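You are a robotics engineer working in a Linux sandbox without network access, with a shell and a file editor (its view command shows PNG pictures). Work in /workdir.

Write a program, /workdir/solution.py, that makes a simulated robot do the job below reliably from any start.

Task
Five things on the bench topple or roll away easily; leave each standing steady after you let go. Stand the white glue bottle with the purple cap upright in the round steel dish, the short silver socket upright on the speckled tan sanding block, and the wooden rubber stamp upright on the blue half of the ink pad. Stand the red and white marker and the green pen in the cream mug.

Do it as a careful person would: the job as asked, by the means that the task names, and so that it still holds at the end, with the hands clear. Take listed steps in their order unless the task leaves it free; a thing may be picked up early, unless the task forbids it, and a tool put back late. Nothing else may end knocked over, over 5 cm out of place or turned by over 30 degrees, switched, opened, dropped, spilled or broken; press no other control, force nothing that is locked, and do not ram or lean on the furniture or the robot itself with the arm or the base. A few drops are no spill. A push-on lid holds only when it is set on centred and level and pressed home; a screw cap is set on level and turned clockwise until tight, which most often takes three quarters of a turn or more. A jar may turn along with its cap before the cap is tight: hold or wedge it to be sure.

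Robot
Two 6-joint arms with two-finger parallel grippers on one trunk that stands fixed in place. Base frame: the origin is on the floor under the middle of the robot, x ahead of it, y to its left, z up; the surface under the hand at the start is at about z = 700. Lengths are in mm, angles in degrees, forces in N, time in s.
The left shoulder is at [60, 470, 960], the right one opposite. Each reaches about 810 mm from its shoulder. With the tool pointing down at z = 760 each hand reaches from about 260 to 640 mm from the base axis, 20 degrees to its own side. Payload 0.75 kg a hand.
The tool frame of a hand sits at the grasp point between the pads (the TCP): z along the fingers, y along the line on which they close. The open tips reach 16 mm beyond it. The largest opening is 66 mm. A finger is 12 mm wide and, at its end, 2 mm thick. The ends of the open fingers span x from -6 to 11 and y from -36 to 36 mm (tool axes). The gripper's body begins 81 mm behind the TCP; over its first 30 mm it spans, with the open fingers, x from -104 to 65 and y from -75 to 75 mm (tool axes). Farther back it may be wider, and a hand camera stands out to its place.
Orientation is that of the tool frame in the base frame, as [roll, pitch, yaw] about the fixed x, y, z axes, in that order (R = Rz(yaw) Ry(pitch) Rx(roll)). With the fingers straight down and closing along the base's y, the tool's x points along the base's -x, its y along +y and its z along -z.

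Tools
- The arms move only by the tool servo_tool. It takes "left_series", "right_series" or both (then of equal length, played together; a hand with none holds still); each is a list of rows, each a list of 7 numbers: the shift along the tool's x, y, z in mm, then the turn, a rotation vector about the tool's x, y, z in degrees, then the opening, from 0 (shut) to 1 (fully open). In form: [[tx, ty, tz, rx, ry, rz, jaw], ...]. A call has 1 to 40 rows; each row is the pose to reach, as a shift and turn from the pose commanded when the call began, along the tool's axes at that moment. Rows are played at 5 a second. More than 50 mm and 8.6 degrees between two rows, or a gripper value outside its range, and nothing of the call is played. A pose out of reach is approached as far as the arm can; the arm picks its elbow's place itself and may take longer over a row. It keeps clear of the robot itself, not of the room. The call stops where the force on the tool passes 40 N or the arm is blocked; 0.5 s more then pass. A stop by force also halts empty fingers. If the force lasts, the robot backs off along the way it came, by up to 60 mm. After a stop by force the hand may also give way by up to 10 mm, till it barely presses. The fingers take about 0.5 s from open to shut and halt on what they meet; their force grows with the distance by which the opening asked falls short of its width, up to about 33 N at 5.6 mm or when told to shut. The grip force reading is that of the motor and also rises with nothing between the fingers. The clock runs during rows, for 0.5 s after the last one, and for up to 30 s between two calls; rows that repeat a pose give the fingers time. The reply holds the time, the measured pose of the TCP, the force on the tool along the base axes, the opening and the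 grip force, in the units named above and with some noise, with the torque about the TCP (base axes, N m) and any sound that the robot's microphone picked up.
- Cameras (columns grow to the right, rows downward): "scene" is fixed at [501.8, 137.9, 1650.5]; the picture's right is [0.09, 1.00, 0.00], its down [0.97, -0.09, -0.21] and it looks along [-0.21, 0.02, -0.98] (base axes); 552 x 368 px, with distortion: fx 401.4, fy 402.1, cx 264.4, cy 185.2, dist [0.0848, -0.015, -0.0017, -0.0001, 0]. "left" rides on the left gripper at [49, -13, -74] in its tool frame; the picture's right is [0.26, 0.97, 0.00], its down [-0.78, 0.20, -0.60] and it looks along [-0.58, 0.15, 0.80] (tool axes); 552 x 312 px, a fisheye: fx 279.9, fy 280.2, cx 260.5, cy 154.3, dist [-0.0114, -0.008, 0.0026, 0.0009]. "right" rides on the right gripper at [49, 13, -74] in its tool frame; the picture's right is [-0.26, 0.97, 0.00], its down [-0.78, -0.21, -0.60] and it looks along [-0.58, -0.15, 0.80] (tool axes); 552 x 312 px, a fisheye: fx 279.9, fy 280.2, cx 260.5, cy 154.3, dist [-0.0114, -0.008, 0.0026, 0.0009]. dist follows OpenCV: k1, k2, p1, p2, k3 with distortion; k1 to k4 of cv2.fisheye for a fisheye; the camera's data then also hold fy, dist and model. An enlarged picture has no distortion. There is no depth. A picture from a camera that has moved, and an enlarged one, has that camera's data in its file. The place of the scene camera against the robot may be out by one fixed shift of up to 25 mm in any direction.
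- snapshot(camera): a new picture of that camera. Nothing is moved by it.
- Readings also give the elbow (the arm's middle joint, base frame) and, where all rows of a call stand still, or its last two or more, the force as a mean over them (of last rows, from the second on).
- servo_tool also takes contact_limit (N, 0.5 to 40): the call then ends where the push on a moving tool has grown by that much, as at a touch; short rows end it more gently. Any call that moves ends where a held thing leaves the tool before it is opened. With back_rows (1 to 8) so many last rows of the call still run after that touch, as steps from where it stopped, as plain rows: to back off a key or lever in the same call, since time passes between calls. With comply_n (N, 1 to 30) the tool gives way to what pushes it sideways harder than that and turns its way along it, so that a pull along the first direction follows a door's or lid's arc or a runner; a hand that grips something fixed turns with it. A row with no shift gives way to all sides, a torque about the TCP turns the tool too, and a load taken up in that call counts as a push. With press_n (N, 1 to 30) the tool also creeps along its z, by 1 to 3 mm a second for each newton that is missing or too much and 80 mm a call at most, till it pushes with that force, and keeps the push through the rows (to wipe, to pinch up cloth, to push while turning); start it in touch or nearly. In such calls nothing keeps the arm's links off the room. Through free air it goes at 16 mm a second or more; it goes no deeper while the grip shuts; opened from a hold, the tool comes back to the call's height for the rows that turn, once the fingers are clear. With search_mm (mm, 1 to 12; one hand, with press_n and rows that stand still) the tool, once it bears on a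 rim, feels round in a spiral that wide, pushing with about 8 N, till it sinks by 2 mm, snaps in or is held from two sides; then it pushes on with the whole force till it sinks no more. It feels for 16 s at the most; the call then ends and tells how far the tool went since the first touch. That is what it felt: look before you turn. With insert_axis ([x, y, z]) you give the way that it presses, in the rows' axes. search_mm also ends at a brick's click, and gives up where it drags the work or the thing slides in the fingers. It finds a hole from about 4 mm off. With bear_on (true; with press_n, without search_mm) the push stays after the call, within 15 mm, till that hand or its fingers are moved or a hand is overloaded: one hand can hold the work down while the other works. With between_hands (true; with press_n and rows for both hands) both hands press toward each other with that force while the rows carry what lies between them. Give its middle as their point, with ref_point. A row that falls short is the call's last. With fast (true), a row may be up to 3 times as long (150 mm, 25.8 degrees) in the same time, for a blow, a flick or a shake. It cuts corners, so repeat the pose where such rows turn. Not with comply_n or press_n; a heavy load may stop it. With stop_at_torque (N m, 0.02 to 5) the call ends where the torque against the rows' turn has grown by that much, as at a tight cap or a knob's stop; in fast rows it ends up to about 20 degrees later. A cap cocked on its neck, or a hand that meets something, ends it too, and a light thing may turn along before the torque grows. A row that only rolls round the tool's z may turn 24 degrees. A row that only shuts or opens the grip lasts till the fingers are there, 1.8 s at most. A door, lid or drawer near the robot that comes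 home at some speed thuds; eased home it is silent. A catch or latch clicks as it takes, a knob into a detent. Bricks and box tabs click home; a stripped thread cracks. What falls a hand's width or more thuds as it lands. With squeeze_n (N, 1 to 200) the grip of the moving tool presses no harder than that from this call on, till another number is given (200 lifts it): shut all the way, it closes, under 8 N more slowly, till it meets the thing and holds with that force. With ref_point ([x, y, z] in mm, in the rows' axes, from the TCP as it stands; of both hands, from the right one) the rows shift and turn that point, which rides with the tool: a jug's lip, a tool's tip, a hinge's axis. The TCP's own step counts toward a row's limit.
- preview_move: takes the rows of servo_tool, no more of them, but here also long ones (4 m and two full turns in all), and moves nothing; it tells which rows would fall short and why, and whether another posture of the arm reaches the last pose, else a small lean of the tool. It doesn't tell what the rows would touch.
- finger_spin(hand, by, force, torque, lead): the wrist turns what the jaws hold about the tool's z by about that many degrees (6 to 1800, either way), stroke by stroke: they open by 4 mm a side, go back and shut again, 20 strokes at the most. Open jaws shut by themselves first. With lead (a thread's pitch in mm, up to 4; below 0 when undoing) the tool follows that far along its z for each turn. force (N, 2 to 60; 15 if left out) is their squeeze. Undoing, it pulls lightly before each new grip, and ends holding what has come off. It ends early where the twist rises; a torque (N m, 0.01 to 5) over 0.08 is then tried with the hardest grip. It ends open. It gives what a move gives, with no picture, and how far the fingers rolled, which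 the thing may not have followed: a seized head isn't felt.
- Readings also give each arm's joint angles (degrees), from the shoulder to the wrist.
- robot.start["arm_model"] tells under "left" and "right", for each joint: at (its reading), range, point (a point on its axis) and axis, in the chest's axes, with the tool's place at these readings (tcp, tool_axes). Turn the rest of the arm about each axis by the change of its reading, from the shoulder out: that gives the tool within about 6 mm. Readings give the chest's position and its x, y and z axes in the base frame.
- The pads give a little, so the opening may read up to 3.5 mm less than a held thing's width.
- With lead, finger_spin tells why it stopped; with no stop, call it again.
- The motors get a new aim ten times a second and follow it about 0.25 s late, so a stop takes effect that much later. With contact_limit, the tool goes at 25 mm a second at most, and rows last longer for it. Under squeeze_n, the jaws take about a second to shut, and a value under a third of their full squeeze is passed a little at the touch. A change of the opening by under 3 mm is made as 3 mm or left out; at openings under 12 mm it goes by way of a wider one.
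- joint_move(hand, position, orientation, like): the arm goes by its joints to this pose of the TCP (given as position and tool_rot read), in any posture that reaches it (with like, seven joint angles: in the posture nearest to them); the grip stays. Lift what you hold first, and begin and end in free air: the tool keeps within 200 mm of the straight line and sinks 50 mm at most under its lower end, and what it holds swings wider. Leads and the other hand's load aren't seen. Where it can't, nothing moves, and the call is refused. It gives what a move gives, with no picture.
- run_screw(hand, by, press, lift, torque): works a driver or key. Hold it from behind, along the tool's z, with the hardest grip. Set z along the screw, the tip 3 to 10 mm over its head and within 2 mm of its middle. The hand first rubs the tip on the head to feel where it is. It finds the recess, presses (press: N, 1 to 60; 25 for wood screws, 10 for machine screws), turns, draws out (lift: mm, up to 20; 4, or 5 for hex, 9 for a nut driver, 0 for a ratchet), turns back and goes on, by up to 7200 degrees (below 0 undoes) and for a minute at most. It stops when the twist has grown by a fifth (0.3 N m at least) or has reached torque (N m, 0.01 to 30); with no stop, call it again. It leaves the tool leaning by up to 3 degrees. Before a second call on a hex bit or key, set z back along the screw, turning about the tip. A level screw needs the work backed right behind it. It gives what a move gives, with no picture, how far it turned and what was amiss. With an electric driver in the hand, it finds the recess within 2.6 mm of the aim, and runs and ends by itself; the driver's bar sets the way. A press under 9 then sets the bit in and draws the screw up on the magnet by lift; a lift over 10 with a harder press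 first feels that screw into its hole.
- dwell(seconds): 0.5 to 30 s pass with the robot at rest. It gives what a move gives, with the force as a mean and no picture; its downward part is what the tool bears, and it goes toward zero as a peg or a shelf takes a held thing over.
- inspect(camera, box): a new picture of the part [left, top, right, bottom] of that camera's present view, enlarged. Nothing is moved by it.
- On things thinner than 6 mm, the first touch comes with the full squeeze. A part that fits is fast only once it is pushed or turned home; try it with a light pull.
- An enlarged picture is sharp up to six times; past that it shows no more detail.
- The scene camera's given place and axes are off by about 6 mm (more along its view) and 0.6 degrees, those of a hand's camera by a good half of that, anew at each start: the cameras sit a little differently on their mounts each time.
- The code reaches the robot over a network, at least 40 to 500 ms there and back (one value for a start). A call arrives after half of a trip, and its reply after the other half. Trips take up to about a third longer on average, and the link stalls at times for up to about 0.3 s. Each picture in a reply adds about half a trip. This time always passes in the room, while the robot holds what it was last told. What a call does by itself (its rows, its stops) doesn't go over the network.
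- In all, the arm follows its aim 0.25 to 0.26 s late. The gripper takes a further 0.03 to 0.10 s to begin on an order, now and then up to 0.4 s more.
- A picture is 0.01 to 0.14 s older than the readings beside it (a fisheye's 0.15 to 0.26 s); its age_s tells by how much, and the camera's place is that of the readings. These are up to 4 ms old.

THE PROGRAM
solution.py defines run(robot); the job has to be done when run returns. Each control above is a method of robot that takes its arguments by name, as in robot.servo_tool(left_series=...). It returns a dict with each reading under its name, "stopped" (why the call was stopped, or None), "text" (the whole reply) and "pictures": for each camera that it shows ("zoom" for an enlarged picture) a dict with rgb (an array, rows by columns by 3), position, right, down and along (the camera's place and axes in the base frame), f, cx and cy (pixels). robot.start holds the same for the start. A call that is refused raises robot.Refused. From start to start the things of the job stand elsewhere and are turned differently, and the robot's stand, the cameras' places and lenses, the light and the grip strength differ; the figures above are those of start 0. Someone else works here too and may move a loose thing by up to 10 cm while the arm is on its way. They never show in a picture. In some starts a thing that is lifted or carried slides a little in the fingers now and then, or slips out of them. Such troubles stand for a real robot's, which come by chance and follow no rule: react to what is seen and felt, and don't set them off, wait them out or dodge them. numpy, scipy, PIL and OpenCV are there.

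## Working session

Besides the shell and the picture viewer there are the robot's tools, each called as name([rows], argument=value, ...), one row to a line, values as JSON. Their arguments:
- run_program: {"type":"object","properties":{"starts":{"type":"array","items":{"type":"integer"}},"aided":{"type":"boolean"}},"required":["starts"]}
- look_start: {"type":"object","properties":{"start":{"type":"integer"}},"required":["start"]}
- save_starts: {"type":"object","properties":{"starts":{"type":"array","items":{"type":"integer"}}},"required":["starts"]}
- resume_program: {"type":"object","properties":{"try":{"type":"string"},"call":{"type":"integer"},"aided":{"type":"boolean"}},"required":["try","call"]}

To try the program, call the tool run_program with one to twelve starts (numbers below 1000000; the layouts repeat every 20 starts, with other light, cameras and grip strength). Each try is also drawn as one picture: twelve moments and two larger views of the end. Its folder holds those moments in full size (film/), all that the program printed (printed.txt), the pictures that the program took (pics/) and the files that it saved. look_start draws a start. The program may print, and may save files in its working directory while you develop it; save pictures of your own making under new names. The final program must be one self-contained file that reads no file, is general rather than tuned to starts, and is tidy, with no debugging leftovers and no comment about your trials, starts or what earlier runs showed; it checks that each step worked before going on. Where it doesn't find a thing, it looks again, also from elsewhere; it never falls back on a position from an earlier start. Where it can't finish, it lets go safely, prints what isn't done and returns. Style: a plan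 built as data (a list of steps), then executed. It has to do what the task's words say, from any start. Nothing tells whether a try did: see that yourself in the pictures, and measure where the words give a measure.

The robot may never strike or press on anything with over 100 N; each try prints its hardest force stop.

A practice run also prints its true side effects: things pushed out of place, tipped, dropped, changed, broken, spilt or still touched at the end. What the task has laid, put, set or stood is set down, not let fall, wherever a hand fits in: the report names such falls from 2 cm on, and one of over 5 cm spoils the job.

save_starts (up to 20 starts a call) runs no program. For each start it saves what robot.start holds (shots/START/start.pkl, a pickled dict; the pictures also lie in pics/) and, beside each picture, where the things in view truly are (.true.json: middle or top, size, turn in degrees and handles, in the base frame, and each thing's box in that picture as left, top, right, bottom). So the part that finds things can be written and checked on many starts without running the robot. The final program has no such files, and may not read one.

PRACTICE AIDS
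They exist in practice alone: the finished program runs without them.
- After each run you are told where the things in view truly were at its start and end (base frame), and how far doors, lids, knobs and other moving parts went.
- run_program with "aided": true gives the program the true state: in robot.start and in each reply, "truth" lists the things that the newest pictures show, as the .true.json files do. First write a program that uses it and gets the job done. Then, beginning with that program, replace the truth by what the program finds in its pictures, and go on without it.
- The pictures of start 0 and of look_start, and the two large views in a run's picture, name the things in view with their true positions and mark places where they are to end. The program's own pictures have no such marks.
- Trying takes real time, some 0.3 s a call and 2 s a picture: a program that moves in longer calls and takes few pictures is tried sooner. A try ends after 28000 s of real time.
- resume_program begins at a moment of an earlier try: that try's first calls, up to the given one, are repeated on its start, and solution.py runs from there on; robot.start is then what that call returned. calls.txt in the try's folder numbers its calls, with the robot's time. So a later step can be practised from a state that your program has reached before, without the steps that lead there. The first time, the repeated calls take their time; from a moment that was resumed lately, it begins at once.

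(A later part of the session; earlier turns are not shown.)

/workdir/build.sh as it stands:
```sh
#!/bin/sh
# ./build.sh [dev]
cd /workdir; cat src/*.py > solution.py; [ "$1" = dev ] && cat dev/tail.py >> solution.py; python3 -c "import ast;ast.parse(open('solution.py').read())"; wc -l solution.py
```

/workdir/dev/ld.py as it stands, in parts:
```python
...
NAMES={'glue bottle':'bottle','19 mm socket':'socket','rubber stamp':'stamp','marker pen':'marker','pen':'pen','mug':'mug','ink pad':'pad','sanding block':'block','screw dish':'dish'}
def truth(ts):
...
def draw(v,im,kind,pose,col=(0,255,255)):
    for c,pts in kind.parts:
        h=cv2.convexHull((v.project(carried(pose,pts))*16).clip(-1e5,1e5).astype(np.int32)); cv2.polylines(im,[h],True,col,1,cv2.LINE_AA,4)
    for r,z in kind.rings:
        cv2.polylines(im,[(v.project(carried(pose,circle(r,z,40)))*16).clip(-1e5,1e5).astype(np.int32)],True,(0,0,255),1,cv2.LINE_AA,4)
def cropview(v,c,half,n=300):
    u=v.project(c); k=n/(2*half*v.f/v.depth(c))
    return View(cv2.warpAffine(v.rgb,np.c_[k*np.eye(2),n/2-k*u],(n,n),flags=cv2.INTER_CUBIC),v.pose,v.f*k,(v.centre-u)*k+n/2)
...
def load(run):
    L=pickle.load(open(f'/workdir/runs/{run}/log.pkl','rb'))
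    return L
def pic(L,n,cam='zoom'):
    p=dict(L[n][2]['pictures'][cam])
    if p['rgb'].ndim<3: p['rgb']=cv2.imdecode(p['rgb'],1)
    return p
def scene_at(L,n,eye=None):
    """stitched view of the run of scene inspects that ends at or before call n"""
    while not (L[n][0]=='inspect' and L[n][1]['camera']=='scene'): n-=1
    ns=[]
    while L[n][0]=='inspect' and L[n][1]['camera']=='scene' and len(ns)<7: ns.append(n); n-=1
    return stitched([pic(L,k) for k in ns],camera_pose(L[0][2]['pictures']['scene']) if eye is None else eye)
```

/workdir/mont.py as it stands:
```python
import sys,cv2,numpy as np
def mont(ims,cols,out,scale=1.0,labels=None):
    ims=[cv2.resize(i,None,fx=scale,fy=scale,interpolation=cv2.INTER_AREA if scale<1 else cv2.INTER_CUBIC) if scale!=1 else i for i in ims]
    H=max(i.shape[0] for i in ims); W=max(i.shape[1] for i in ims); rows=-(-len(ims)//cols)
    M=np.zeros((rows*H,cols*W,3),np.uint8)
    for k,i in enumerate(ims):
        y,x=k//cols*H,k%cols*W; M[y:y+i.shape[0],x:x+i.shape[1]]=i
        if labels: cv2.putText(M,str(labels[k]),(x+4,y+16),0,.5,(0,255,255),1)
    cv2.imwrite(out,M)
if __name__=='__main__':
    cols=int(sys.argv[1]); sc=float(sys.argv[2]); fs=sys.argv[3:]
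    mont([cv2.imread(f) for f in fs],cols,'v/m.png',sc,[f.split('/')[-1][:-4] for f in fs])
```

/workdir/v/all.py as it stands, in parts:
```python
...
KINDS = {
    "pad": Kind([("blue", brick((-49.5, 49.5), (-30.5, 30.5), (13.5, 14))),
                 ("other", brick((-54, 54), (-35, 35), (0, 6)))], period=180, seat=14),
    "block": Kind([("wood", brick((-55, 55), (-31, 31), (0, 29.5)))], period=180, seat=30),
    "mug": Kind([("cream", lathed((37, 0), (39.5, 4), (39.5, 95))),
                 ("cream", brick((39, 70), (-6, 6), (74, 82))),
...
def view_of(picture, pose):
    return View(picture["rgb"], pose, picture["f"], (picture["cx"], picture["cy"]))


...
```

```bash
cd /workdir && cat src/f_bench.py src/g_plan.py
```

```text
# ------------------------------------------------------------------------------------- bench

PLATFORM = brick((0, 182), (-625, 625), (790, 835), 14.0)
SURE, FAINT = 0.5, 0.25     # the scores of a fit that proves a thing, and that speaks against it
MUG_INSIDE = 36.0


def middle_of(name, pose):
    return carried(pose, np.array([[0, 0, KINDS[name].cloud[:, 2].max() / 2]]))[0]


def on_map(view, image):
    return view.from_above(image, BenchMap.LOW, BenchMap.SIZE, BENCH)


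def patches(mask, least):
    """The connected parts of a mask that have more than some area, the largest first."""
    count, labels, stats, _ = cv2.connectedComponentsWithStats(cv2.morphologyEx(mask, cv2.MORPH_OPEN, np.ones((7, 7))))
    areas = stats[:, cv2.CC_STAT_AREA]
    return [np.uint8(labels == k) for k in sorted(range(1, count), key=lambda k: -areas[k]) if areas[k] > least]


class Bench:
    """What is known of the bench: its grain, where the things are, and what else is in the way."""

    def __init__(self, robot, arms):
        self.robot, self.arms = robot, arms
        self.eye = camera_pose(robot.start["pictures"]["scene"])
        self.map = BenchMap()
        self.poses, self.false_alarms = {}, {}
        self.clutter, self.room = np.zeros((0, 3)), np.zeros(BenchMap.SIZE)
        self.top = self.beyond = None   # masks on the map: the bench top, and what is seen to lie off it
        self.first_view, self.first_poses = None, {}

    def scene_view(self, about=None):
        """An enlarged view from the scene camera of all the bench, or of the part about a point."""
        plain = view_of(self.robot.start["pictures"]["scene"], self.eye)
        size = np.array(plain.rgb.shape[1::-1])
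        tile = (size * 0.36).astype(int)
        if about is None:
            corners = grid((0, 0.5, 1), (0, 0.5, 1), [0])[:, :2] * (size - tile)
            corners = [c for c in corners
                       if plain.on_level(c + grid((0, 1), (0, 1), [0])[:, :2] * tile, BENCH)[:, 0].max() > 200]
        else:
            corners = [np.clip(plain.project(about) - tile / 2, 0, size - tile)]
        pictures = [self.robot.inspect(camera="scene", box=np.r_[c, c + tile].astype(int).tolist())["pictures"]["zoom"]
                    for c in corners]
        view = stitched(pictures, self.eye)
        view.paint(view.open, PLATFORM - (20, 0, 0), 0)
        for arm in self.arms:
            arm.cover(view)
        return view

    def survey(self):
        """With the arms at rest, find every thing anew, and map the bench round them."""
        view = self.scene_view()
        if self.first_view is None:
            self.outline(view)
            for name in KINDS:
                self.locate(view, name)
            self.scale(view)
        self.outline(view)
        for name in KINDS:
            self.locate(view, name)
        if self.first_view is None:
            self.first_view, self.first_poses = view, dict(self.poses)
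        bare = view.open.copy()
        for name, pose in self.poses.items():
            for _, points in KINDS[name].parts:
                view.paint(bare, carried(pose, points), 0, 6.0)
        self.take_stock(view, bare)

    def outline(self, view):
        """Note how far the bench top reaches."""
        seen = np.uint8(BenchMap.grain(view, view.open, BenchMap.LOW, BenchMap.SIZE)[1])
        plain = sum(patches(seen, 9000) or [np.ones_like(seen)])
        self.top = cv2.fillConvexPoly(np.zeros_like(seen), cv2.convexHull(cv2.findNonZero(plain)), 1)
        self.beyond = on_map(view, cv2.erode(view.open, np.ones((41, 41)))) > cv2.dilate(self.top, np.ones((61, 61)))

    def scale(self, view):
        """Raise or lower the scene camera till the dish and the ink pad come out at their sizes."""
        def moved(pose, lift):
            return shift(*(pose[:2, 3] - self.eye[:2, 3]) * lift / (self.eye[2, 3] - BENCH)) @ pose

        lifts, scores = np.arange(-42.0, 43, 6), []
        for lift in lifts:
            view.pose = shift(z=lift) @ self.eye
            scores.append(sum(refit(view, view.open, KINDS[name], moved(self.poses[name], lift)).score
                              for name in ("dish", "pad") if name in self.poses))
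        lift = np.average(lifts, weights=np.exp((np.array(scores) - np.max(scores)) / 0.03))
        self.poses = {name: moved(pose, lift) for name, pose in self.poses.items()}
        self.eye = view.pose = shift(z=lift) @ self.eye

    def take_stock(self, view, bare):
        """Note the free room on the bench top, and take whatever else is on it for an obstacle."""
        free = self.top & sum(patches(self.map.add(view, bare), 1500))
        self.room = cv2.distanceTransform(free, cv2.DIST_L2, 5)
        stuff = self.top & on_map(view, bare) & (1 - cv2.dilate(free, np.ones((11, 11))))
        thick = cv2.distanceTransform(stuff, cv2.DIST_L2, 5)[::6, ::6]
        spots = np.argwhere(thick > 3)
        clutter = [np.c_[BenchMap.LOW + 6 * spots, BENCH + np.minimum(4 * thick[tuple(spots.T)], 35)]]
        white = np.uint8(on_map(view, view.shade("white") * bare) > 0.5) & (1 - free)
        for patch in patches(stuff | white, 2500):
            if (patch & white).sum() > 2000 and (patch & stuff).sum() > 300:    # a big bottle, which is tall
                offsets = BenchMap.LOW + np.argwhere(patch & stuff) - self.eye[:2, 3]
                nearest = offsets[np.linalg.norm(offsets, axis=1).argmin()]
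                foot = self.eye[:2, 3] + nearest * (1 + 28 / max(np.linalg.norm(nearest), 1))
                if np.linalg.norm(foot - self.poses.get("pad", DOWN)[:2, 3]) > 140:
                    clutter.append(lathed((52, 0), (52, 275), (1, 275)) + (*foot, BENCH))
        self.clutter = np.vstack(clutter)

    def usable(self, view, name):
        """The pixels of a view where neither the robot nor another thing may hide this thing."""
        mask = view.open.copy()
        for other, pose in self.poses.items():
            if other not in (name, "dish", "pad", dict(PLAN).get(name)):
                for _, points in KINDS[other].parts:
                    view.paint(mask, carried(pose, points), 0, 1.5)
        if dict(PLAN).get(name) == "mug" and "mug" in self.poses:
            wall = np.zeros_like(mask)
            view.paint(wall, carried(self.poses["mug"], KINDS["mug"].parts[0][1]), 1)
            view.paint(wall, carried(self.poses["mug"], circle(MUG_INSIDE, 95, 24)), 0)
            mask &= 1 - wall
        return mask

    def seated(self, view, name, pose):
        """A pose seen as if on the bench, raised along the line of sight onto what lies under it."""
        kind = KINDS[name]
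        key = carried(pose, kind.parts[0][1]).mean(0)
        for support in ("dish", "block", "pad") if kind.grips else ():
            if support in self.poses:
                raised = shift(*view.on_level(view.project(key), key[2] + KINDS[support].seat) - key) @ pose
                outline = cv2.convexHull(np.float32(carried(self.poses[support], KINDS[support].cloud)[:, :2]))
                if cv2.pointPolygonTest(outline, middle_of(name, raised)[:2], False) > 0:
                    return raised
        return pose

    def credit(self, view, usable, name, fit):
        """How far a fit is to be trusted: less if it is partly hidden, and not at all if it lies off the
        bench, or on something that was there while the thing was elsewhere."""
        middle = middle_of(name, fit.pose)
        if self.beyond[tuple(np.clip(middle[:2] - BenchMap.LOW, 0, BenchMap.SIZE - 1).astype(int))]:
            return 0.0
        if (name in self.first_poses and np.linalg.norm(middle - middle_of(name, self.first_poses[name])) > 45
                and refit(self.first_view, self.first_view.open, KINDS[name], fit.pose).score > 0.75 * fit.score):
            return 0.0
        if name != "socket":
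            return min(1, 0.55 + fit.shown / 2)
        corner = view.on_level(view.project(middle), BENCH)[:2] - 40   # many round edges are like it, but it stands free
        plain = BenchMap.grain(view, usable, corner, (81, 81))[1][tuple(np.int32(circle(26, 0, 40) + 40).T[:2])]
        return fit.shown * (0.8 if fit.pose[2, 3] > BENCH + 20 else 0.45 + 0.35 * plain.mean())

    def spot(self, view, usable, name):
        """The best fit of a thing anywhere in a view: on the bench, on another thing or in the mug."""
        kind = KINDS[name]
        fits = [refit(view, usable, kind, self.seated(view, name, fit.pose)) for fit in search(view, usable, kind)]
        fits = [Sighting(fit.pose, fit.score * self.credit(view, usable, name, fit), fit.shown)
                for fit in fits if fit.score > FAINT]
        if not kind.stands and "mug" in self.poses:
            fit = best_of(best_near(view, usable, kind, pose, 1.2) for pose in leanings(name, self.poses["mug"]))
            fits.append(Sighting(fit.pose, 1.7 * fit.score, fit.shown))     # the mug shades and crowds it
        return best_of(fits)

    def locate(self, view, name):
        """Renew a thing's pose from a view. One that isn't where it was, and isn't found, is forgotten."""
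        usable, near = self.usable(view, name), NOTHING
        if name in self.poses:
            near = refit(view, usable, KINDS[name], self.poses[name])
            if near.score > 0.62 and np.linalg.norm(twist(self.poses[name], near.pose)[:3]) < 8:
                self.poses[name] = near.pose
                return
        far = self.spot(view, usable, name)
        if far.score > max(near.score + 0.03, 0.45):
            self.poses[name] = far.pose
        elif near.score > FAINT + 0.1:
            self.poses[name] = near.pose
        elif near.shown > 0.4 and not self.is_done(name, "mug"):    # seen end on, a pen shows next to nothing
            self.poses.pop(name, None)

    def verdict(self, view, name):
        """Whether a view shows a thing where it is believed to be; None if it can't tell."""
        kind, pose = KINDS[name], self.poses[name]
        points = carried(pose, kind.parts[0][1])
        slant = (view.pose[2, 3] - points[:, 2].mean()) / np.linalg.norm(points.mean(0) - view.pose[:3, 3])
        if view.depth(points).min() < 30 or slant < (0.45 if kind.rings else 0.15):
            return None
        fit = refit(view, self.usable(view, name), kind, pose)
        if fit.shown < (0.35 if kind.grips else 0.09):
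            return None
        score = fit.score / min(1, 2 * fit.shown)
        away = np.linalg.norm(middle_of(name, fit.pose) - middle_of(name, pose))
        if name == "socket" and score < SURE and view.depth(points).mean() < 135:
            return None     # in the hand's shadow it takes on the grey of the bench
        if score < FAINT or (score > SURE and away > (9 if fit.shown > 0.7 else 12)):
            return False
        if fit.shown > 0.8 and score > 0.65 and view.depth(points).mean() < 300:
            self.poses[name] = fit.pose
        return True if score > SURE and (fit.shown > 0.35 or away < 5) else None

    def trace(self, view, name, least):
        """Take a thing to be where a view shows it best, if that is close by; give how far it has moved."""
        fit = self.spot(view, self.usable(view, name), name)
        away = np.linalg.norm(middle_of(name, fit.pose) - middle_of(name, self.poses[name]))
        if fit.score < least or away > 140:
            return None
        self.poses[name] = fit.pose
        return away

    def glance(self, arm, name):
        """Look from a hand, and from above if need be; tell whether a thing is still in its place."""
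        view = arm.look(self.map)
        here = view and self.verdict(view, name)
        if here:
            return True
        middle = middle_of(name, self.poses[name])
        above = self.scene_view(middle)
        from_above = self.verdict(above, name)
        if from_above or np.linalg.norm(self.false_alarms.get(name, 0) - middle) < 5:
            return True
        gone = here is False or from_above is False
        for each in filter(None, (above, view)):
            away = self.trace(each, name, SURE if gone else 0.65)
            if away is not None:
                return away < 9
        if gone:
            self.false_alarms[name] = middle
            del self.poses[name]
        return not gone

    def review(self, point, but):
        """Look from above at the other things about a point; tell whether none is seen to have moved."""
        view = self.scene_view(point)
        doubtful = [name for name in self.poses
                    if name != but and not self.is_done(name, "mug") and self.verdict(view, name) is False]
        return max([self.trace(view, name, SURE) or 0 for name in doubtful], default=0) < 12

    def obstacles(self, arm, without=()):
        """A tree of points on all that an arm has to keep off, but for some things."""
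        parked = brick((0, 125), np.array([150, 420]) * -arm.sign, (1055, 1300), 25.0)
        clouds = [carried(pose, KINDS[name].cloud) for name, pose in self.poses.items() if name not in without]
        robot = carried(arm.base(arm.error), np.vstack([PLATFORM, parked]))
        return cKDTree(np.vstack(clouds + [robot, self.clutter]))

    def is_done(self, name, where):
        """Whether a thing was last seen standing wholly on its place."""
        if name not in self.poses or where not in self.poses:
            return False
        pose = np.linalg.inv(self.poses[where]) @ self.poses[name]
        if where == "mug":
            return abs(pose[2, 2]) > 0.5 and np.linalg.norm(middle_of(name, pose)[:2]) < MUG_INSIDE
        cloud = KINDS[name].cloud
        foot = np.abs(carried(pose, cloud[cloud[:, 2] < 1])[:, :2])
        inside = {"dish": np.hypot(*foot.T) < 62, "block": foot < (55, 31), "pad": foot < (50, 31)}[where].all()
        return inside and pose[2, 2] > 0.99 and abs(pose[2, 3] - KINDS[where].seat) < 7


def leanings(name, mug):
    """Poses of a pen that stands in the mug, on one end or the other, and leans on its rim."""
    radius, length = KINDS[name].width / 2, KINDS[name].cloud[:, 2].max()
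    reach = MUG_INSIDE - radius - 1
    for foot in (-1, 0), (-0.6, 0.8), (-0.6, -0.8), (-0.35, 0):
        x, y = reach * np.array(foot)
        lean = np.degrees([np.arctan2(-y, reach - x), np.arctan2(np.hypot(reach - x, y), 85)])
        pose = shift(x, y, KINDS["mug"].seat + radius / 2) @ turn(z=lean[0]) @ turn(y=lean[1])
        for angle in range(0, 360, 15):
            for end in np.eye(4), shift(z=length) @ turn(x=180):
                yield shift(*mug[:3, 3]) @ turn(z=angle) @ pose @ end


# ---------------------------------------------------------------------------------- planning

APPROACH = 90.0     # the hand comes in, and leaves, straight along its fingers over this length
FINGER_BALLS = 12


@dataclass
class Move:
    """A way for one arm to take a thing to a new pose."""

    arm: Arm
    hold: np.ndarray    # the thing's pose in the tool frame
    opening: float      # the gap of the fingers as they come in
    goal: np.ndarray    # the pose in which the thing is let go
    cost: float


def grasps(name, pose):
    """Tool poses that take a thing as it rests now, with the gap to come in by and a cost for each."""
    kind, found = KINDS[name], []
    upright, level = pose[2, 2] > 0.9, carried(pose, kind.cloud)[:, 2].min()
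    for rank, height in enumerate(kind.grips):
        grip = carried(pose, np.array([[0, 0, height]]))[0]
        if upright:
            floor = level + kind.lowest_tip
            choices = grid(range(0, 360, 15), (-20, -8, 4, 14, 24, 34, 44, 54, 64), [0])
        else:
            floor = level + (3.0 if kind.stands else 0.0)
            along = np.degrees(np.arctan2(pose[1, 2], pose[0, 2]))
            choices = grid((along, along + 180), np.arange(-30, 61, 7.5), (0, -10, 10, -20, 20))
        for yaw, tilt, roll in choices:
            opening = kind.width + (24 if upright or kind.stands else 20 if roll == 0 else 13)
            R = turn(z=yaw) @ turn(x=roll) @ turn(y=-tilt) @ DOWN
            ends = grid((-4.9, 4.9), (-opening / 2 - 2, opening / 2 + 2), [0])
            depth = min(13.0, (grip[2] - floor + carried(R, ends)[:, 2].min()) / -R[2, 2])
            if depth > 0.3:
                cost = 0.25 * rank + (roll / 18) ** 2 + 0.5 * ramp(-depth, -5, 0)
                cost += ((tilt - 8) / (80 if tilt > 8 else 25)) ** 2 if upright else (tilt / 70) ** 2
                found.append((shift(*grip) @ R @ shift(*(depth * UP - FINGERTIP)), opening, cost))
    return [np.array(column) for column in zip(*found)]


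def goals_on(where, place):
    """Poses in which a thing may be let go on its place, and a cost for each."""
    seat = place @ shift(z=KINDS[where].seat)
    if where == "pad":
        choices = grid((0, -10, 10), [0], (0, -8, 8, 172, 180, 188))
        costs = np.abs(choices[:, 0]) / 20 + 0.3 * (choices[:, 2] % 180 > 0)
    else:
        choices = grid(*([(0, -15, 15, -30, 30), (0, -7, 7)] if where == "block" else [[0], [0]]), range(0, 360, 15))
        costs = (choices[:, 0] / 20) ** 2 + np.abs(choices[:, 1]) / 12
    return np.array([seat @ shift(x, y) @ turn(z=angle) for x, y, angle in choices]), costs


def goals_in_mug(bench, name, by_top):
    """Poses of a pen that stands in the mug, clear of its wall and the other pen, and a cost for each."""
    kind, mug = KINDS[name], bench.poses["mug"]
    length, radius = kind.cloud[:, 2].max(), kind.width / 2
    choices = grid(range(0, 360, 15), (6, 18), range(17))
    offsets = np.vstack([np.zeros(3), circle(11, 0, 4), circle(20, 0, 12)])
    end = np.eye(4) if by_top else shift(z=length) @ turn(y=180)
    poses = np.array([shift(*mug[:3, 3] + offsets[int(k)]) @ turn(z=yaw) @ shift(z=KINDS["mug"].seat + 44)
                      @ turn(x=lean) @ shift(z=-42 / np.cos(np.radians(lean))) for yaw, lean, k in choices])
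    axis = carried(poses, np.outer(np.linspace(0, 90, 10), UP))
    room = MUG_INSIDE - radius - np.linalg.norm(axis[..., :2] - mug[:2, 3], axis=-1).max(1)
    for other, pose in bench.poses.items():
        if other != name and bench.is_done(other, "mug"):
            tree = cKDTree(carried(pose, KINDS[other].cloud))
            swept = np.concatenate([axis + lift * UP for lift in range(0, 100, 12)], 1)
            room = np.minimum(room, tree.query(swept)[0].min(1) - radius)
    good = room > min(4.0, room.max() - 2)
    return poses[good] @ end, ramp(-room[good], -14, 0) * 2


def hover_height(where):
    """How far over its goal a thing is brought before it is lowered."""
    return {"dish": 60.0, "mug": 112.0}.get(where, 36.0)


def posture_cost(arm, poses):
    """A cost for reaching tool poses; infinite beyond the joints' limits."""
    q = arm.joints_for(poses)
    room = joint_room(q)
    cost = 1.5 * ramp(-room, -16, 0) ** 2 + 0.3 * (q[..., 3] / 90) ** 2 + 0.15 * (q[..., 5] / 120) ** 2
    return np.where(room > 0, cost + ramp(-q[..., 2], -STRETCHED - 6, -STRETCHED + 16), np.inf)


def clearance(arm, obstacles, q, gap, load=None):
    """The room that hand, forearm and load (points in the tool frame) have at each of some postures."""
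    centres, radii = arm.balls(q, gap)
    room = np.minimum(obstacles.query(centres, distance_upper_bound=100)[0], 100) - radii
    over_bench = centres[..., FINGER_BALLS:, 2] - radii[FINGER_BALLS:] - BENCH
    room = np.minimum(room.min(-1), over_bench.min(-1))
    if load is not None:
        points = carried(arm.true_pose(q, arm.error), load)
        near = np.minimum(obstacles.query(points, distance_upper_bound=50)[0], points[..., 2] - BENCH)
        room = np.minimum(room, near.min(-1))
    return room


def room_cost(arm, obstacles, poses, gap, lift):
    """A cost for the tight spots at tool poses, and on the ways that back off from them or lift them."""
    ways = [poses @ shift(z=-back) for back in np.linspace(0, APPROACH, 5)]
    ways += [shift(z=share * lift) @ poses for share in (0.33, 0.67, 1)]
    q = arm.joints_for(np.array(ways))
    room = clearance(arm, obstacles, q, gap).min(0)
    return np.where((room > 3) & (joint_room(q).min(0) > -2), 3 * ramp(-room, -24, 0) ** 2, np.inf)


def release_gap(name):
    return KINDS[name].width + (22 if KINDS[name].stands else 13)


def best_goal(bench, arm, name, where, holds, costs, goals=None):
    """Among ways to hold a thing, each with its cost, the best one and its goal: (cost, index, goal)."""
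    obstacles, kind = bench.obstacles(arm, [name] + [where] * (where in ("block", "pad"))), KINDS[name]
    tcp_height = np.linalg.inv(holds)[:, 2, 3]
    by_top = tcp_height > kind.cloud[:, 2].max() / 2
    best = (np.inf, None, None)
    for top in np.unique(by_top):
        chosen = np.flatnonzero((by_top == top) & np.isfinite(costs))
        if goals is not None:
            poses, extra = goals, np.zeros(len(goals))
        elif where == "mug":
            poses, extra = goals_in_mug(bench, name, top)
        else:
            poses, extra = goals_on(where, bench.poses[where])
        tools = poses @ np.linalg.inv(holds[chosen])[:, None]
        total = costs[chosen, None] + extra + posture_cost(arm, tools)
        total += (np.degrees(np.arccos(np.clip(-tools[..., 2, 2], -1, 1))) / 55) ** 2
        if where == "mug":
            total += 1.5 * (tools[..., 2, 0] < 0)   # so held, the hand's camera would look past the mug
        order = np.argsort(total, axis=None)[:np.isfinite(total).sum()]
        for batch in np.array_split(order[:3000], 15):
            i, j = np.unravel_index(batch, total.shape)
            if len(batch) == 0 or total[i[0], j[0]] > best[0]:
                break
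            full = total[i, j] + room_cost(arm, obstacles, tools[i, j], release_gap(name), hover_height(where))
            k = full.argmin()
            best = min(best, (full[k], chosen[i[k]], poses[j[k]]), key=lambda choice: choice[0])
    return best


def best_move(bench, name, pose, where, goals=None):
    """The best way for either arm to take a thing from a pose to its place, or to one of some goals."""
    tools, openings, costs = grasps(name, pose)
    moves = []
    for arm in bench.arms:
        total = costs + posture_cost(arm, tools)
        obstacles = bench.obstacles(arm, [name])
        for opening in np.unique(openings):
            some = np.isfinite(total) & (openings == opening)
            if some.any():
                total[some] += room_cost(arm, obstacles, tools[some], opening, 60.0)
        holds = np.linalg.inv(tools) @ pose
        cost, k, goal = best_goal(bench, arm, name, where, holds, total, goals)
        if np.isfinite(cost):
            moves.append(Move(arm, holds[k], openings[k], goal, cost))
    return min(moves, key=lambda move: move.cost, default=None)


def free_spots(bench, name, near):
    """For free spots of the bench, the nearest to a point first, poses in which a thing may rest there."""
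    kind = KINDS[name]
    spots = BenchMap.LOW + 30 * np.argwhere(bench.room[::30, ::30] > (45 if kind.stands else 75))
    for other, pose in bench.poses.items():
        if other != name:
            spots = spots[cKDTree(carried(pose, KINDS[other].cloud)[:, :2]).query(spots)[0] > 55]
    for spot in sorted(spots, key=lambda spot: np.linalg.norm(spot - near))[:20]:
        yield np.array([shift(*spot, BENCH) @ turn(z=angle) @ kind.rests[0] for angle in range(0, 360, 30)])


def plan_move(bench, name, where):
    """A move that brings a thing to its place or, where no arm can, to a spot from which one can."""
    pose = bench.poses[name]
    options = [(best_move(bench, name, pose, where), where, 0.0)]
    if options[0][0] is None or options[0][0].cost > 6:
        for goals in free_spots(bench, name, (pose[:2, 3] + bench.poses[where][:2, 3]) / 6 + (200, 0)):
            first = best_move(bench, name, pose, None, goals)
            second = first and best_move(bench, name, first.goal, where)
            if second:
                options.append((first, None, second.cost + 1.5))
            if len(options) > 4:
                break
    options = [option for option in options if option[0]]
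    if not options:
        raise Setback("no arm has a clear way to do it")
    return min(options, key=lambda option: option[0].cost + option[2])[:2]


def route(arm, obstacles, end):
    """Joint angles of a clear way from the hand's pose to another, in three legs: up, across and down."""
    load = carried(arm.hold, KINDS[arm.held].cloud[::7]) if arm.held else None
    lifts = (0, 30, 60, 100, 150, 210)

    def legs_from(pose):
        legs = [arm.joints_for(line(pose, shift(z=lift) @ pose, 10.0)) for lift in lifts]
        rooms = [clearance(arm, obstacles, leg, arm.opening) for leg in legs]
        return [(lift, leg) for lift, leg, room in zip(lifts, legs, rooms)
                if joint_room(leg).min() > -4 and room.min() > min(room[0] - 3, 12)]

    best = (np.inf, None)
    downs = legs_from(end)
    for lift, up in legs_from(arm.pose):
        for drop, down in downs:
            across = np.linspace(up[-1], down[-1], int(np.abs(up[-1] - down[-1]).max() / 2.5) + 3)
            room = clearance(arm, obstacles, across, arm.opening, load).min()
            if room > 8:
                best = min(best, (lift + drop + 25 * max(0, 30 - room), (up, across, down[::-1])),
                           key=lambda choice: choice[0])
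    if best[1] is None:
        raise Setback("no clear way for the arm")
    return [leg for leg in best[1] if np.abs(leg[0] - leg[-1]).max() > 0.2]
```

```bash
cd /workdir && cat dev/tail.py dev/ld.py t34.py tr.sh ev.sh t23.py; ls runs
```

```text
# ---- dev only
import pickle as _pk, time as _tm
_T=[]; _run=run; _LOG=[]; _ST={'n':0}
def _f(a,n=1): return np.array2string(np.round(np.asarray(a,float),n),separator=' ',max_line_width=300,suppress_small=True,formatter={'float':lambda v:f'{v:.{n}f}'})
def _tr(*a): _T.append(f"[{_ST['n']}] "+' '.join(str(x) for x in a))
def _wrap(owner,name,fmt):
    f=getattr(owner,name) if not isinstance(owner,dict) else owner[name]
    def g(*a,**k):
        try: r=f(*a,**k)
        except Exception as e: _tr(name,'EXC',repr(e)[:150]); raise
        s=fmt(r,*a,**k)
        if s is not None: _tr(name,s)
        return r
    if isinstance(owner,dict): owner[name]=g
    else: setattr(owner,name,g)
def _tilt(T): return round(float(np.degrees(np.arccos(np.clip(-T[2,2],-1,1)))*(1 if T[2,0]<=0 else -1)))
_wrap(Arm,'follow',lambda r,a,path,pace,free=True: f"{a.side[0]} p{pace:.0f}{'' if free else ' touch'} at {_f(a.pose[:3,3],0)} miss {_f(twist(a.true_pose(path[-1],a.error),a.pose)[:3])} dq {_f(a.joints-path[-1],2)} h {_f(a.heading,0)} gap {a.gap} F {_f(_ST['last'][a.side+'_ft_force'],0)}")
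_wrap(Arm,'believe',lambda r,a,q,g,s,n: f"{r} {_f(twist(g,s))} sd {_f(np.sqrt(np.diag(n))[:3])} lens {_f((a.lens-a.mount)[:3,3])}")
_wrap(Arm,'look',lambda r,a,m: None if r else 'FAILED')
_wrap(Arm,'set_fingers',lambda r,a,o,p: f"{o} -> {a.gap}")
_wrap(Arm,'touch_down',lambda r,a,T,d: f"{r if r is None else round(r,1)} after {_f(twist(T,a.pose)[:3])}")
_wrap(Arm,'felt',lambda r,a: f"{_f(r)} z {a.pose[2,3]:.1f}")
_rf=refit
def refit(v,u,k,p,*a):
    r=_rf(v,u,k,p,*a); _ST['fit']=(r,p); return r
_wrap(Bench,'verdict',lambda r,b,v,n: f"{n} {'scene' if v.pose[2,3]>1500 else 'hand'} {r} "+(lambda x: f"score {x[0].score:.2f} shown {x[0].shown:.2f} d {_f(middle_of(n,x[0].pose)-middle_of(n,x[1]))}" if x else '')(_ST.pop('fit',None)))
_wrap(Bench,'spot',lambda r,b,v,u,n: f"{n} {r.score:.2f} {r.shown:.2f} {_f(middle_of(n,r.pose),0)} z{r.pose[2,2]:.2f}" if b.first_view else None)
_wrap(Bench,'survey',lambda r,b: ' '.join(f"{n}{_f(middle_of(n,p),0)}" for n,p in b.poses.items()))
_wrap(globals(),'plan_move',lambda r,b,n,w: f"{n}->{r[1]} {r[0].arm.side} cost {r[0].cost:.1f} tilt {_tilt(b.poses[n]@np.linalg.inv(r[0].hold))}>{_tilt(r[0].goal@np.linalg.inv(r[0].hold))} q {_f(r[0].arm.joints_for(b.poses[n]@np.linalg.inv(r[0].hold)),0)} {_f(r[0].arm.joints_for(r[0].goal@np.linalg.inv(r[0].hold)),0)}")
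_wl=Arm.watch_load
def _watch(a,v,t):
    h=a.hold; _wl(a,v,t)
    if h is not a.hold: _tr('HOLD',a.held,_f(middle_of(a.held,t@a.hold)-middle_of(a.held,t@h)),_f(twist(h,a.hold)[3:]))
Arm.watch_load=_watch
_wrap(Bench,'review',lambda r,b,p,but: None if r else 'MOVED')
_ARMS=[]
_wrap(Arm,'__init__',lambda r,a,*x: _ARMS.append(a))
_wrap(Arm,'look',lambda r,a,m: _LOG[-1][2].update(state=dict(held=a.held,hold=a.hold,pose=a.pose,lens=a.lens,gap=a.gap,side=a.side,poses=dict(_ST['bench'].poses))))
_wrap(Bench,'__init__',lambda r,b,*x: _ST.update(bench=b))
_wrap(Bench,'scale',lambda r,b,v: _LOG[0][2].update(eye=b.eye))
DROPS={}
_follow=Arm.follow; _play=Arm.play
def _play2(a,commands,openings):
    if a.held in DROPS and len(commands)>8 and np.linalg.norm((commands[-1]-commands[0])[:2,3])>60:
        k=int(len(commands)*DROPS.pop(a.held)); _tr('DROP',a.held,_f(middle_of(a.held,a.base(a.error)@commands[k]@a.hold),0))
        commands=commands[:k+5]; openings=list(openings[:k])+[60]*3+[0]*2; commands=commands+commands[-1:]*4; openings=(openings+[0]*9)[:len(commands)]
    _play(a,commands,openings)
Arm.play=_play2
class _Rec:
    def __init__(s,r): 
        s.r=r; s.start=dict(r.start); s.Refused=r.Refused
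        if len(s.start.get('pictures',{}))<3:
            s.start=dict(r.dwell(seconds=0.5)); s.start['pictures']={c:r.snapshot(camera=c)['pictures'][c] for c in('scene','left','right')}
        _LOG.append(('start',{},dict(s.start)))
    def __getattr__(s,n):
        f=getattr(s.r,n)
        def g(**k):
            _ST['n']+=1
            try: o=f(**k)
            except s.Refused as e: _LOG.append((n,k,{'refused':str(e)})); raise
            if 'left_position' in o: _ST['last']=o
            if o.get('truth'):
                for t in o['truth']:
                    if 'screw' in t['name'] and 'plate' in t['name']: continue
                    c=np.array(t.get('centre',t.get('top',[0,0,0])),float); key=(t['name'],'top' in t); old=_ST.get(key)
                    if old is not None and np.abs(old-c).max()>4 and not any(a.held and a.held[:4] in t['name'] for a in _ARMS): _tr('TRUTH',t['name'],_f(old,0),'->',_f(c,0),'tilt',t.get('tilt'))
                    if old is None or np.abs(old-c).max()>4: _ST[key]=c
            if o.get('stopped'): _tr('STOPPED',o['stopped'])
            _LOG.append((n,k,{**o,'pictures':{c:{**p,'rgb':cv2.imencode('.png',p['rgb'])[1]} for c,p in o.get('pictures',{}).items()}})); return o
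        return g
def run(robot):
    t=_tm.time()
    try: _run(_Rec(robot))
    finally:
        print('calls',_ST['n'],'time',_ST['last']['time'],'real',round(_tm.time()-t)); open('trace.txt','w').write('\n'.join(_T)+'\n'); _pk.dump(_LOG,open('log.pkl','wb'))
import pickle,glob,time,sys,os,numpy as np,cv2
sys.path.insert(0,'/workdir')
from mont import mont
np.set_printoptions(suppress=True,linewidth=200,precision=2)
exec(compile(''.join(open(f).read() for f in sorted(glob.glob('/workdir/src/*.py'))),'/workdir/v/all.py','exec'),globals())
open('/workdir/v/all.py','w').write(''.join(open(f).read() for f in sorted(glob.glob('/workdir/src/*.py'))))
NAMES={'glue bottle':'bottle','19 mm socket':'socket','rubber stamp':'stamp','marker pen':'marker','pen':'pen','mug':'mug','ink pad':'pad','sanding block':'block','screw dish':'dish'}
def truth(ts):
    D={}
    for t in ts:
        n=NAMES.get(t['name'])
        if not n or (n=='pad' and 'top' not in t): continue
        c=np.array(t.get('centre',t.get('top')),float); y=t['yaw']
        if n=='mug': c[:2]-=18.5*np.array([np.cos(np.radians(y)),np.sin(np.radians(y))])
        D[n]=(c,y,t.get('tilt',0))
    return D
def read_pose(o,h):
    T=shift(*o[h+'_position']); T[:3,:3]=Rotation.from_euler('xyz',o[h+'_tool_rot'],degrees=True).as_matrix(); return T
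def draw(v,im,kind,pose,col=(0,255,255)):
    for c,pts in kind.parts:
        h=cv2.convexHull((v.project(carried(pose,pts))*16).clip(-1e5,1e5).astype(np.int32)); cv2.polylines(im,[h],True,col,1,cv2.LINE_AA,4)
    for r,z in kind.rings:
        cv2.polylines(im,[(v.project(carried(pose,circle(r,z,40)))*16).clip(-1e5,1e5).astype(np.int32)],True,(0,0,255),1,cv2.LINE_AA,4)
def cropview(v,c,half,n=300):
    u=v.project(c); k=n/(2*half*v.f/v.depth(c))
    return View(cv2.warpAffine(v.rgb,np.c_[k*np.eye(2),n/2-k*u],(n,n),flags=cv2.INTER_CUBIC),v.pose,v.f*k,(v.centre-u)*k+n/2)
def shot(v,kind,pose,n=300,half=None):
    cl=carried(pose,kind.cloud); c=(cl.min(0)+cl.max(0))/2; u=v.project(cl); half=half or np.ptp(u,axis=0).max()*0.62*v.depth(c)/v.f
    w=cropview(v,v.pose[:3,3]+v.rays((u.min(0)+u.max(0))/2)*v.depth(c),half,n); im=w.rgb[:,:,::-1].copy(); draw(w,im,kind,pose); return im
def yaw_of(T): 
    a=T[:3,0] if T[2,2]>.9 else T[:3,2]
    return np.degrees(np.arctan2(a[1],a[0]))
def load(run):
    L=pickle.load(open(f'/workdir/runs/{run}/log.pkl','rb'))
    return L
def pic(L,n,cam='zoom'):
    p=dict(L[n][2]['pictures'][cam])
    if p['rgb'].ndim<3: p['rgb']=cv2.imdecode(p['rgb'],1)
    return p
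def scene_at(L,n,eye=None):
    """stitched view of the run of scene inspects that ends at or before call n"""
    while not (L[n][0]=='inspect' and L[n][1]['camera']=='scene'): n-=1
    ns=[]
    while L[n][0]=='inspect' and L[n][1]['camera']=='scene' and len(ns)<7: ns.append(n); n-=1
    return stitched([pic(L,k) for k in ns],camera_pose(L[0][2]['pictures']['scene']) if eye is None else eye)
exec(open('dev/ld.py').read())
# true pose of the held thing against the believed one, in the tool frame
for run in sys.argv[1:]:
    L=load(run); last=None
    for n,(c,k,o) in enumerate(L):
        st=o.get('state')
        if not st or 'truth' not in o: continue
        T=truth(o['truth'])
        if not st['held']:
            offs=[T[m][0]-middle_of(m,p) for m,p in st['poses'].items() if m in T and m in('bottle','socket','stamp','block','marker','pen') and np.linalg.norm(T[m][0]-middle_of(m,p))<30]
            if offs: off=np.median(offs,axis=0)
            continue
        m=st['held']
        if m not in T: print(run,n,m,'unseen'); continue
        P=st['pose']@st['hold']; d=T[m][0]-middle_of(m,P)-off
        tilt=np.degrees(np.arccos(abs(P[2,2]))); tilt=tilt if KINDS[m].stands else 90-tilt
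        if np.linalg.norm(d)>3.5 or abs(tilt-T[m][2])>4: print(run,n,m,'d',d.round(0),'tool',(d@st['pose'][:3,:3]).round(0),'tilt',round(tilt),T[m][2],'gap',st['gap'])
#!/bin/sh
# tr.sh run from to
awk -v a=$2 -v b=$3 '{n=substr($1,2,length($1)-2)+0; if(n>=a&&n<=b)print}' runs/$1/trace.txt | sed 's/ lens \[.*//; s/ sd \[.*//; s/follow //; s/verdict //; s/the force on the tool passed its limit//' | cut -c1-${4:-200}
#!/bin/sh
# ev.sh runprefix : events per run
for d in runs/$1*; do echo "== $d"; grep -h "TRUTH\|touch_down\|EXC\|STOPPED\|FAILED\|HOLD\|MOVED" $d/trace.txt | grep -v "TRUTH.* tilt [567][0-9]$" | awk '!($2=="touch_down" && $3+0<2.5 && $3+0>-7 && $3!="None" && $3!="EXC")' | sed 's/ after.*//' | cut -c1-${2:-100} | tr '\n' ';' | cut -c1-1500; echo; done
exec(open('dev/ld.py').read())
L=load(sys.argv[1]); ims=[]
for n in map(int,sys.argv[3:]):
    p=pic(L,n); im=cv2.resize(p['rgb'][:,:,::-1],(420,280),interpolation=cv2.INTER_AREA); cv2.putText(im,str(n),(3,14),0,.5,(0,255,255),1); ims.append(im)
c=int(sys.argv[2])
while len(ims)%c: ims.append(ims[0]*0)
cv2.imwrite('v/m.png',np.vstack([np.hstack(ims[i:i+c]) for i in range(0,len(ims),c)]))
002_start0
003_start0
003_start5
004_start0
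005_start1
005_start10
005_start13
005_start17
005_start4
005_start7
006_start0
007_start1
007_start2
007_start3
007_start4
008_start5
008_start6
008_start7
008_start8
009_start10
009_start11
009_start12
009_start13
009_start14
009_start9
010_start15
010_start16
010_start18
010_start19
```

```bash
cd /workdir && ./build.sh && python3 t34.py 010_start15 010_start19; ./tr.sh 010_start15 18 34 180; echo; ./tr.sh 010_start19 20 34 180; echo; ./tr.sh 010_start18 36 56 180
```

```text
1609 solution.py
010_start15 26 bottle d [-3. -3.  1.] tool [ 4. -1. -1.] tilt 0 0 gap 28.3
[18] pad scene None score 0.00 shown 0.00 d [0.0 0.0 0.0]
[18] block scene None score 0.00 shown 0.00 d [0.0 0.0 0.0]
[18] dish scene None score -0.00 shown 0.00 d [0.0 0.0 0.0]
[18] stamp scene None score 0.00 shown 0.00 d [0.0 0.0 0.0]
[18] marker scene True score 0.70 shown 0.97 d [-0.3 -0.3 0.0]
[18] pen scene None score 0.00 shown 0.00 d [0.0 0.0 0.0]
[18] socket scene None score 0.38 shown 0.26 d [-0.3 -0.7 0.0]
[19] r p12 at [304 -333 868] miss [-0.0 -0.2 -0.9] dq [-0.07 0.16 0.04 0.06 -0.12 0.06] h [-1 1 1 1 -1 1] gap 52.9 F [1 2 8]
[20] believe True [0.4 -0.4 0.3 0.0 0.0 -0.0]
[20] bottle hand True score 0.87 shown 1.00 d [0.0 0.0 0.0]
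[21] r p12 at [304 -331 846] miss [-0.7 1.0 -0.2] dq [0.26 0.07 -0.03 0.02 0.06 0.72] h [1 1 1 1 -1 1] gap 52.9 F [1 1 9]
[22] believe True [0.3 -0.2 0.4 0.0 0.0 0.0]
[22] bottle hand True score 0.86 shown 0.99 d [0.3 0.0 0.0]
[23] set_fingers 20 -> 28.8
[24] set_fingers 0.0 -> 28.8
[25] r p12 touch at [304 -331 859] miss [-0.0 -0.1 0.1] dq [0.01 -0.03 -0.00 -0.06 0.04 0.10] h [1 -1 -1 1 1 1] gap 28.3 F [2 -1 -14]
[26] HOLD bottle [-1.2 -0.7 -10.7] [-0.0 -0.0 -0.0]
[26] believe True [-0.1 0.5 -0.2 -0.1 -0.0 -0.0]
[27] pad scene None score 0.00 shown 0.00 d [0.0 0.0 0.0]
[27] block scene None score 0.00 shown 0.00 d [0.0 0.0 0.0]
[27] dish scene None score 0.03 shown 0.08 d [-9.0 -9.1 0.0]
[27] stamp scene None score 0.00 shown 0.00 d [0.0 0.0 0.0]
[27] marker scene True score 0.71 shown 1.00 d [-0.3 0.0 0.0]
[27] pen scene None score 0.00 shown 0.05 d [-6.7 0.5 0.0]
[27] socket scene True score 0.91 shown 0.95 d [-0.0 0.0 0.0]
[28] felt [0.3 -0.9 -0.1] z 858.1
[30] felt [-0.1 -5.2 -2.2] z 855.2
[31] touch_down -0.8 after [6.7 4.9 -0.6]
[32] set_fingers 51 -> 50.5
[33] r p12 touch at [303 -332 945] miss [0.3 0.5 -0.2] dq [-0.35 0.25 -0.19 0.60 0.14 -0.55] h [0 -1 -1 0 1 0] gap 50.5 F [2 1 -11]
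[34] set_fingers 66.0 -> 65.5

[20] believe True [0.4 -0.3 -0.0 -0.0 0.0 -0.0]
[20] bottle hand True score 0.88 shown 0.65 d [0.0 0.0 0.0]
[21] r p12 at [295 -269 847] miss [-1.8 -2.2 -1.4] dq [-0.15 0.00 0.20 -0.67 0.27 0.77] h [1 1 1 1 -1 -1] gap 52.9 F [-4 -4 6]
[22] r p12 at [298 -265 849] miss [1.6 1.2 0.4] dq [0.13 0.23 -0.40 -0.26 0.02 0.41] h [1 1 -1 1 -1 -1] gap 52.9 F [-9 -6 4]
[23] believe True [-0.2 -0.1 0.6 -0.1 0.1 -0.0]
[23] bottle hand True score 0.84 shown 0.58 d [0.3 0.3 0.0]
[24] set_fingers 20 -> 28.9
[25] set_fingers 0.0 -> 28.9
[26] r p12 touch at [298 -265 862] miss [-2.0 -0.4 -1.8] dq [0.10 0.13 0.31 0.21 -0.13 -0.33] h [1 -1 -1 -1 1 1] gap 28.5 F [0 2 -6]
[27] HOLD bottle [-0.1 -0.6 -9.9] [0.0 -0.0 0.0]
[27] believe True [-0.2 1.3 0.7 -0.2 0.1 -0.1]
[28] pad scene None score 0.00 shown 0.00 d [0.0 0.0 0.0]
[28] block scene True score 0.18 shown 0.09 d [1.7 0.1 0.0]
[28] dish scene True score 0.49 shown 0.29 d [-1.1 -0.0 0.0]
[28] stamp scene None score 0.00 shown 0.00 d [0.0 0.0 0.0]
[28] marker scene True score 0.75 shown 1.00 d [0.3 0.0 0.0]
[28] pen scene None score 0.00 shown 0.00 d [0.0 0.0 0.0]
[28] socket scene True score 0.83 shown 1.00 d [-0.1 -0.0 0.0]
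[29] felt [0.0 -1.1 -0.4] z 861.1
[30] felt [0.0 -2.8 -1.6] z 860.6
[31] felt [0.1 -4.7 -1.1] z 860.9
[32] touch_down 1.2 after [5.6 6.5 1.5]
[33] set_fingers 51 -> 51.4
[34] r p12 touch at [293 -299 942] miss [1.1 -1.0 -0.8] dq [-0.36 0.31 -0.09 0.10 0.08 -0.12] h [-1 -1 -1 -1 1 1] gap 51.4 F [2 2 -10]

[40] spot bottle 0.89 1.00 [397 -329 788] z1.00
[40] survey pad[298 168 707] block[563 -110 715] mug[390 -104 748] dish[515 -251 721] stamp[494 -29 738] marker[260 -217 709] pen[282 -87 705] socket[386 -179 714] bottle[397 -329 
[40] plan_move socket->block right cost 1.2 tilt 24>24 q [33 41 102 38 43 -114] [38 54 67 -4 37 13]
[41] set_fingers 48 -> 47.9
[42] TRUTH mug [375 -75 747] -> [467 -90 747] tilt 0
[43] r p40 at [405 -210 807] miss [1.1 0.7 -0.7] dq [0.10 0.06 0.00 -0.05 -0.50 0.22] h [-1 1 -1 1 -1 -1] gap 47.9 F [-13 -6 2]
[44] believe True [-0.4 1.0 -0.6 -0.0 0.4 0.3]
[44] socket hand None score 0.49 shown 1.00 d [6.1 -9.0 0.0]
[45] socket scene True score 0.92 shown 0.63 d [-0.2 -0.3 0.0]
[46] r p12 at [394 -197 771] miss [-1.4 -0.7 -0.3] dq [0.02 0.06 -0.04 -0.25 0.42 0.43] h [1 1 1 1 -1 -1] gap 47.9 F [2 1 6]
[47] believe True [0.0 -0.3 -0.3 0.1 0.1 -0.0]
[47] socket hand False score 0.51 shown 1.00 d [5.8 -9.8 0.0]
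[48] socket scene None score 0.38 shown 0.26 d [7.5 4.9 0.0]
[48] spot socket 0.12 0.64 [497 -235 728] z1.00
[48] spot socket 0.41 1.00 [392 -189 714] z1.00
[49] set_fingers 66.0 -> 66.0
[50] r p40 at [393 -196 829] miss [-0.2 0.8 0.3] dq [0.12 -0.01 -0.07 -0.06 -0.00 -0.09] h [1 -1 -1 -1 1 1] gap 66.0 F [-1 -1 -9]
[52] r p40 at [58 -290 1079] miss [-0.8 -0.2 -0.4] dq [-0.07 -0.10 0.14 0.30 -0.14 -0.54] h [1 -1 1 -1 1 1] gap 66.0 F [1 11 5]
```

```bash
cd /workdir && cat > t39.py <<'E'
exec(open('dev/ld.py').read())
L=load(sys.argv[1]); name=sys.argv[2]; ims=[]
for n in map(int,sys.argv[3:]):
    p=pic(L,n); st=L[n][2].get('state')
    if st:
        v=view_of(p,st['pose']@st['lens']); pose=st['poses'].get(name)
    im=p['rgb'][:,:,::-1].copy()
    if st and pose is not None: draw(v,im,KINDS[name],pose)
    ims.append(cv2.resize(im,(630,420)))
    T=truth(L[n][2].get('truth',[])); print(n,T.get(name))
while len(ims)%2: ims.append(ims[0]*0)
cv2.imwrite('v/m.png',np.vstack([np.hstack(ims[i:i+2]) for i in range(0,len(ims),2)]))
E
python3 t39.py 010_start18 socket 44 45 47 48
```

```text
44 (array([ 372., -168.,  714.]), -9.0, 0)
45 (array([ 372., -168.,  714.]), -9.0, 0)
47 (array([ 372., -168.,  714.]), -9.0, 0)
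48 (array([ 372., -168.,  714.]), -9.0, 0)
```

View /workdir/v/m.png

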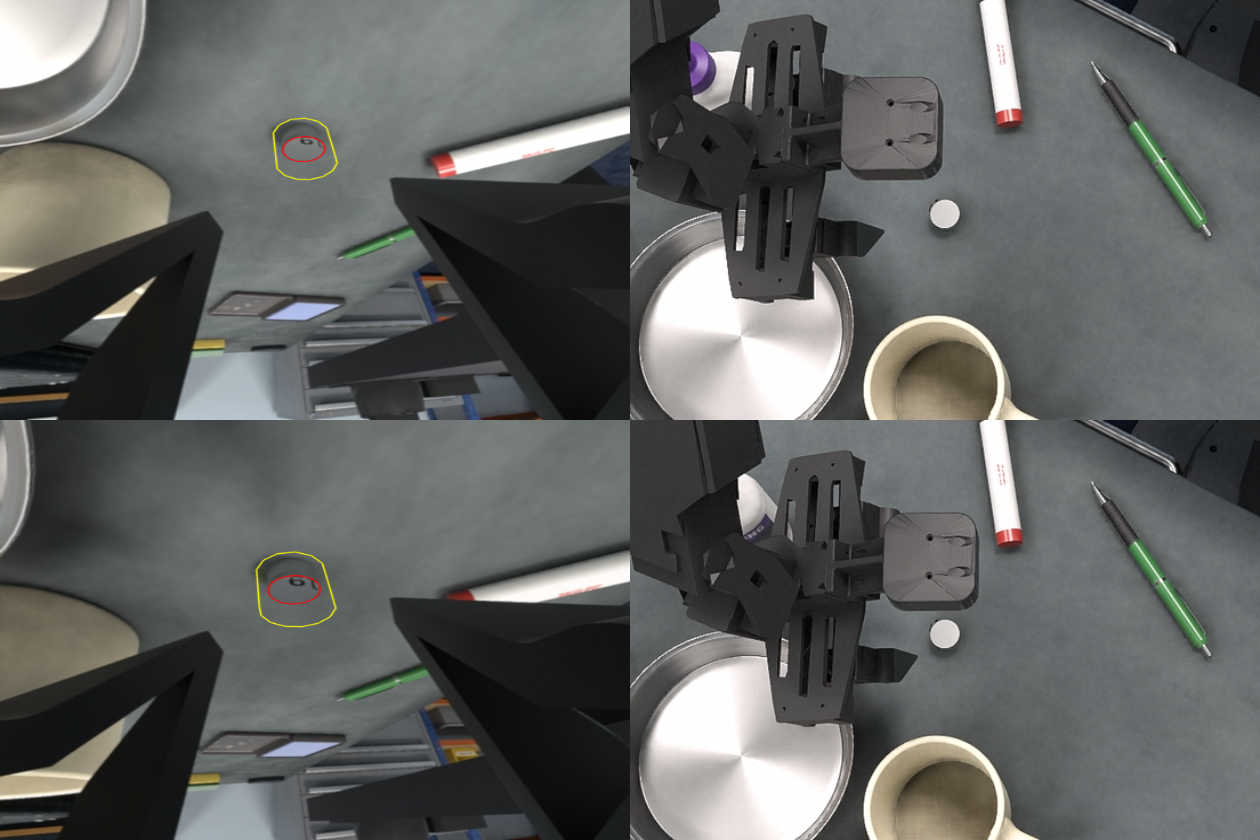

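```bash
cd /workdir && cat > t40.py <<'E'
exec(open('dev/ld.py').read())
ims=[]
for run,name in (('010_start19','socket'),('010_start19','stamp'),('010_start15','stamp'),('010_start16','bottle'),('010_start15','socket'),('010_start16','socket')):
    L=load(run); v=scene_at(L,len(L)-1,L[0][2]['eye'])
    T={}
    for c,k,o in L:
        if o.get('truth'):
            T.update(truth(o['truth']))
            for t in o['truth']:
                if NAMES.get(t['name'])==name: raw=t
    print(run,name,raw,len(L))
    c=T[name][0]+(10,-10,0)*np.array(0)
    w=cropview(v,c,{'socket':45,'stamp':80,'bottle':130}[name],400); ims.append(w.rgb[:,:,::-1])
cv2.imwrite('v/m.png',np.vstack([np.hstack(ims[:3]),np.hstack(ims[3:])]))
E
python3 t40.py
```

```text
010_start19 socket {'name': '19 mm socket', 'centre': [434.0, 4.0, 712.0], 'size': [26.0, 23.0, 28.0], 'yaw': 121.0, 'tilt': 90, 'foot_top_z': [699.0, 726.0]} 108
010_start19 stamp {'name': 'rubber stamp', 'centre': [570.0, 285.0, 722.0], 'size': [62.0, 32.0, 78.0], 'yaw': 65.0, 'tilt': 108, 'foot_top_z': [681.0, 764.0], 'handles': [[579.0, 304.0, 716.0]]} 108
010_start15 stamp {'name': 'rubber stamp', 'centre': [443.0, 62.0, 716.0], 'size': [62.0, 32.0, 78.0], 'yaw': 98.0, 'tilt': 89, 'foot_top_z': [699.0, 732.0], 'handles': [[421.0, 59.0, 716.0]]} 108
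010_start16 bottle {'name': 'glue bottle', 'centre': [371.0, -77.0, 721.0], 'size': [66.0, 42.0, 175.0], 'yaw': 114.0, 'tilt': 90, 'foot_top_z': [698.0, 743.0]} 103
010_start15 socket {'name': '19 mm socket', 'centre': [357.0, -247.0, 714.0], 'size': [26.0, 23.0, 28.0], 'yaw': -151.0, 'tilt': 0, 'foot_top_z': [700.0, 728.0]} 108
010_start16 socket {'name': '19 mm socket', 'centre': [528.0, 130.0, 714.0], 'size': [26.0, 23.0, 28.0], 'yaw': -104.0, 'tilt': 0, 'foot_top_z': [700.0, 728.0]} 103
```

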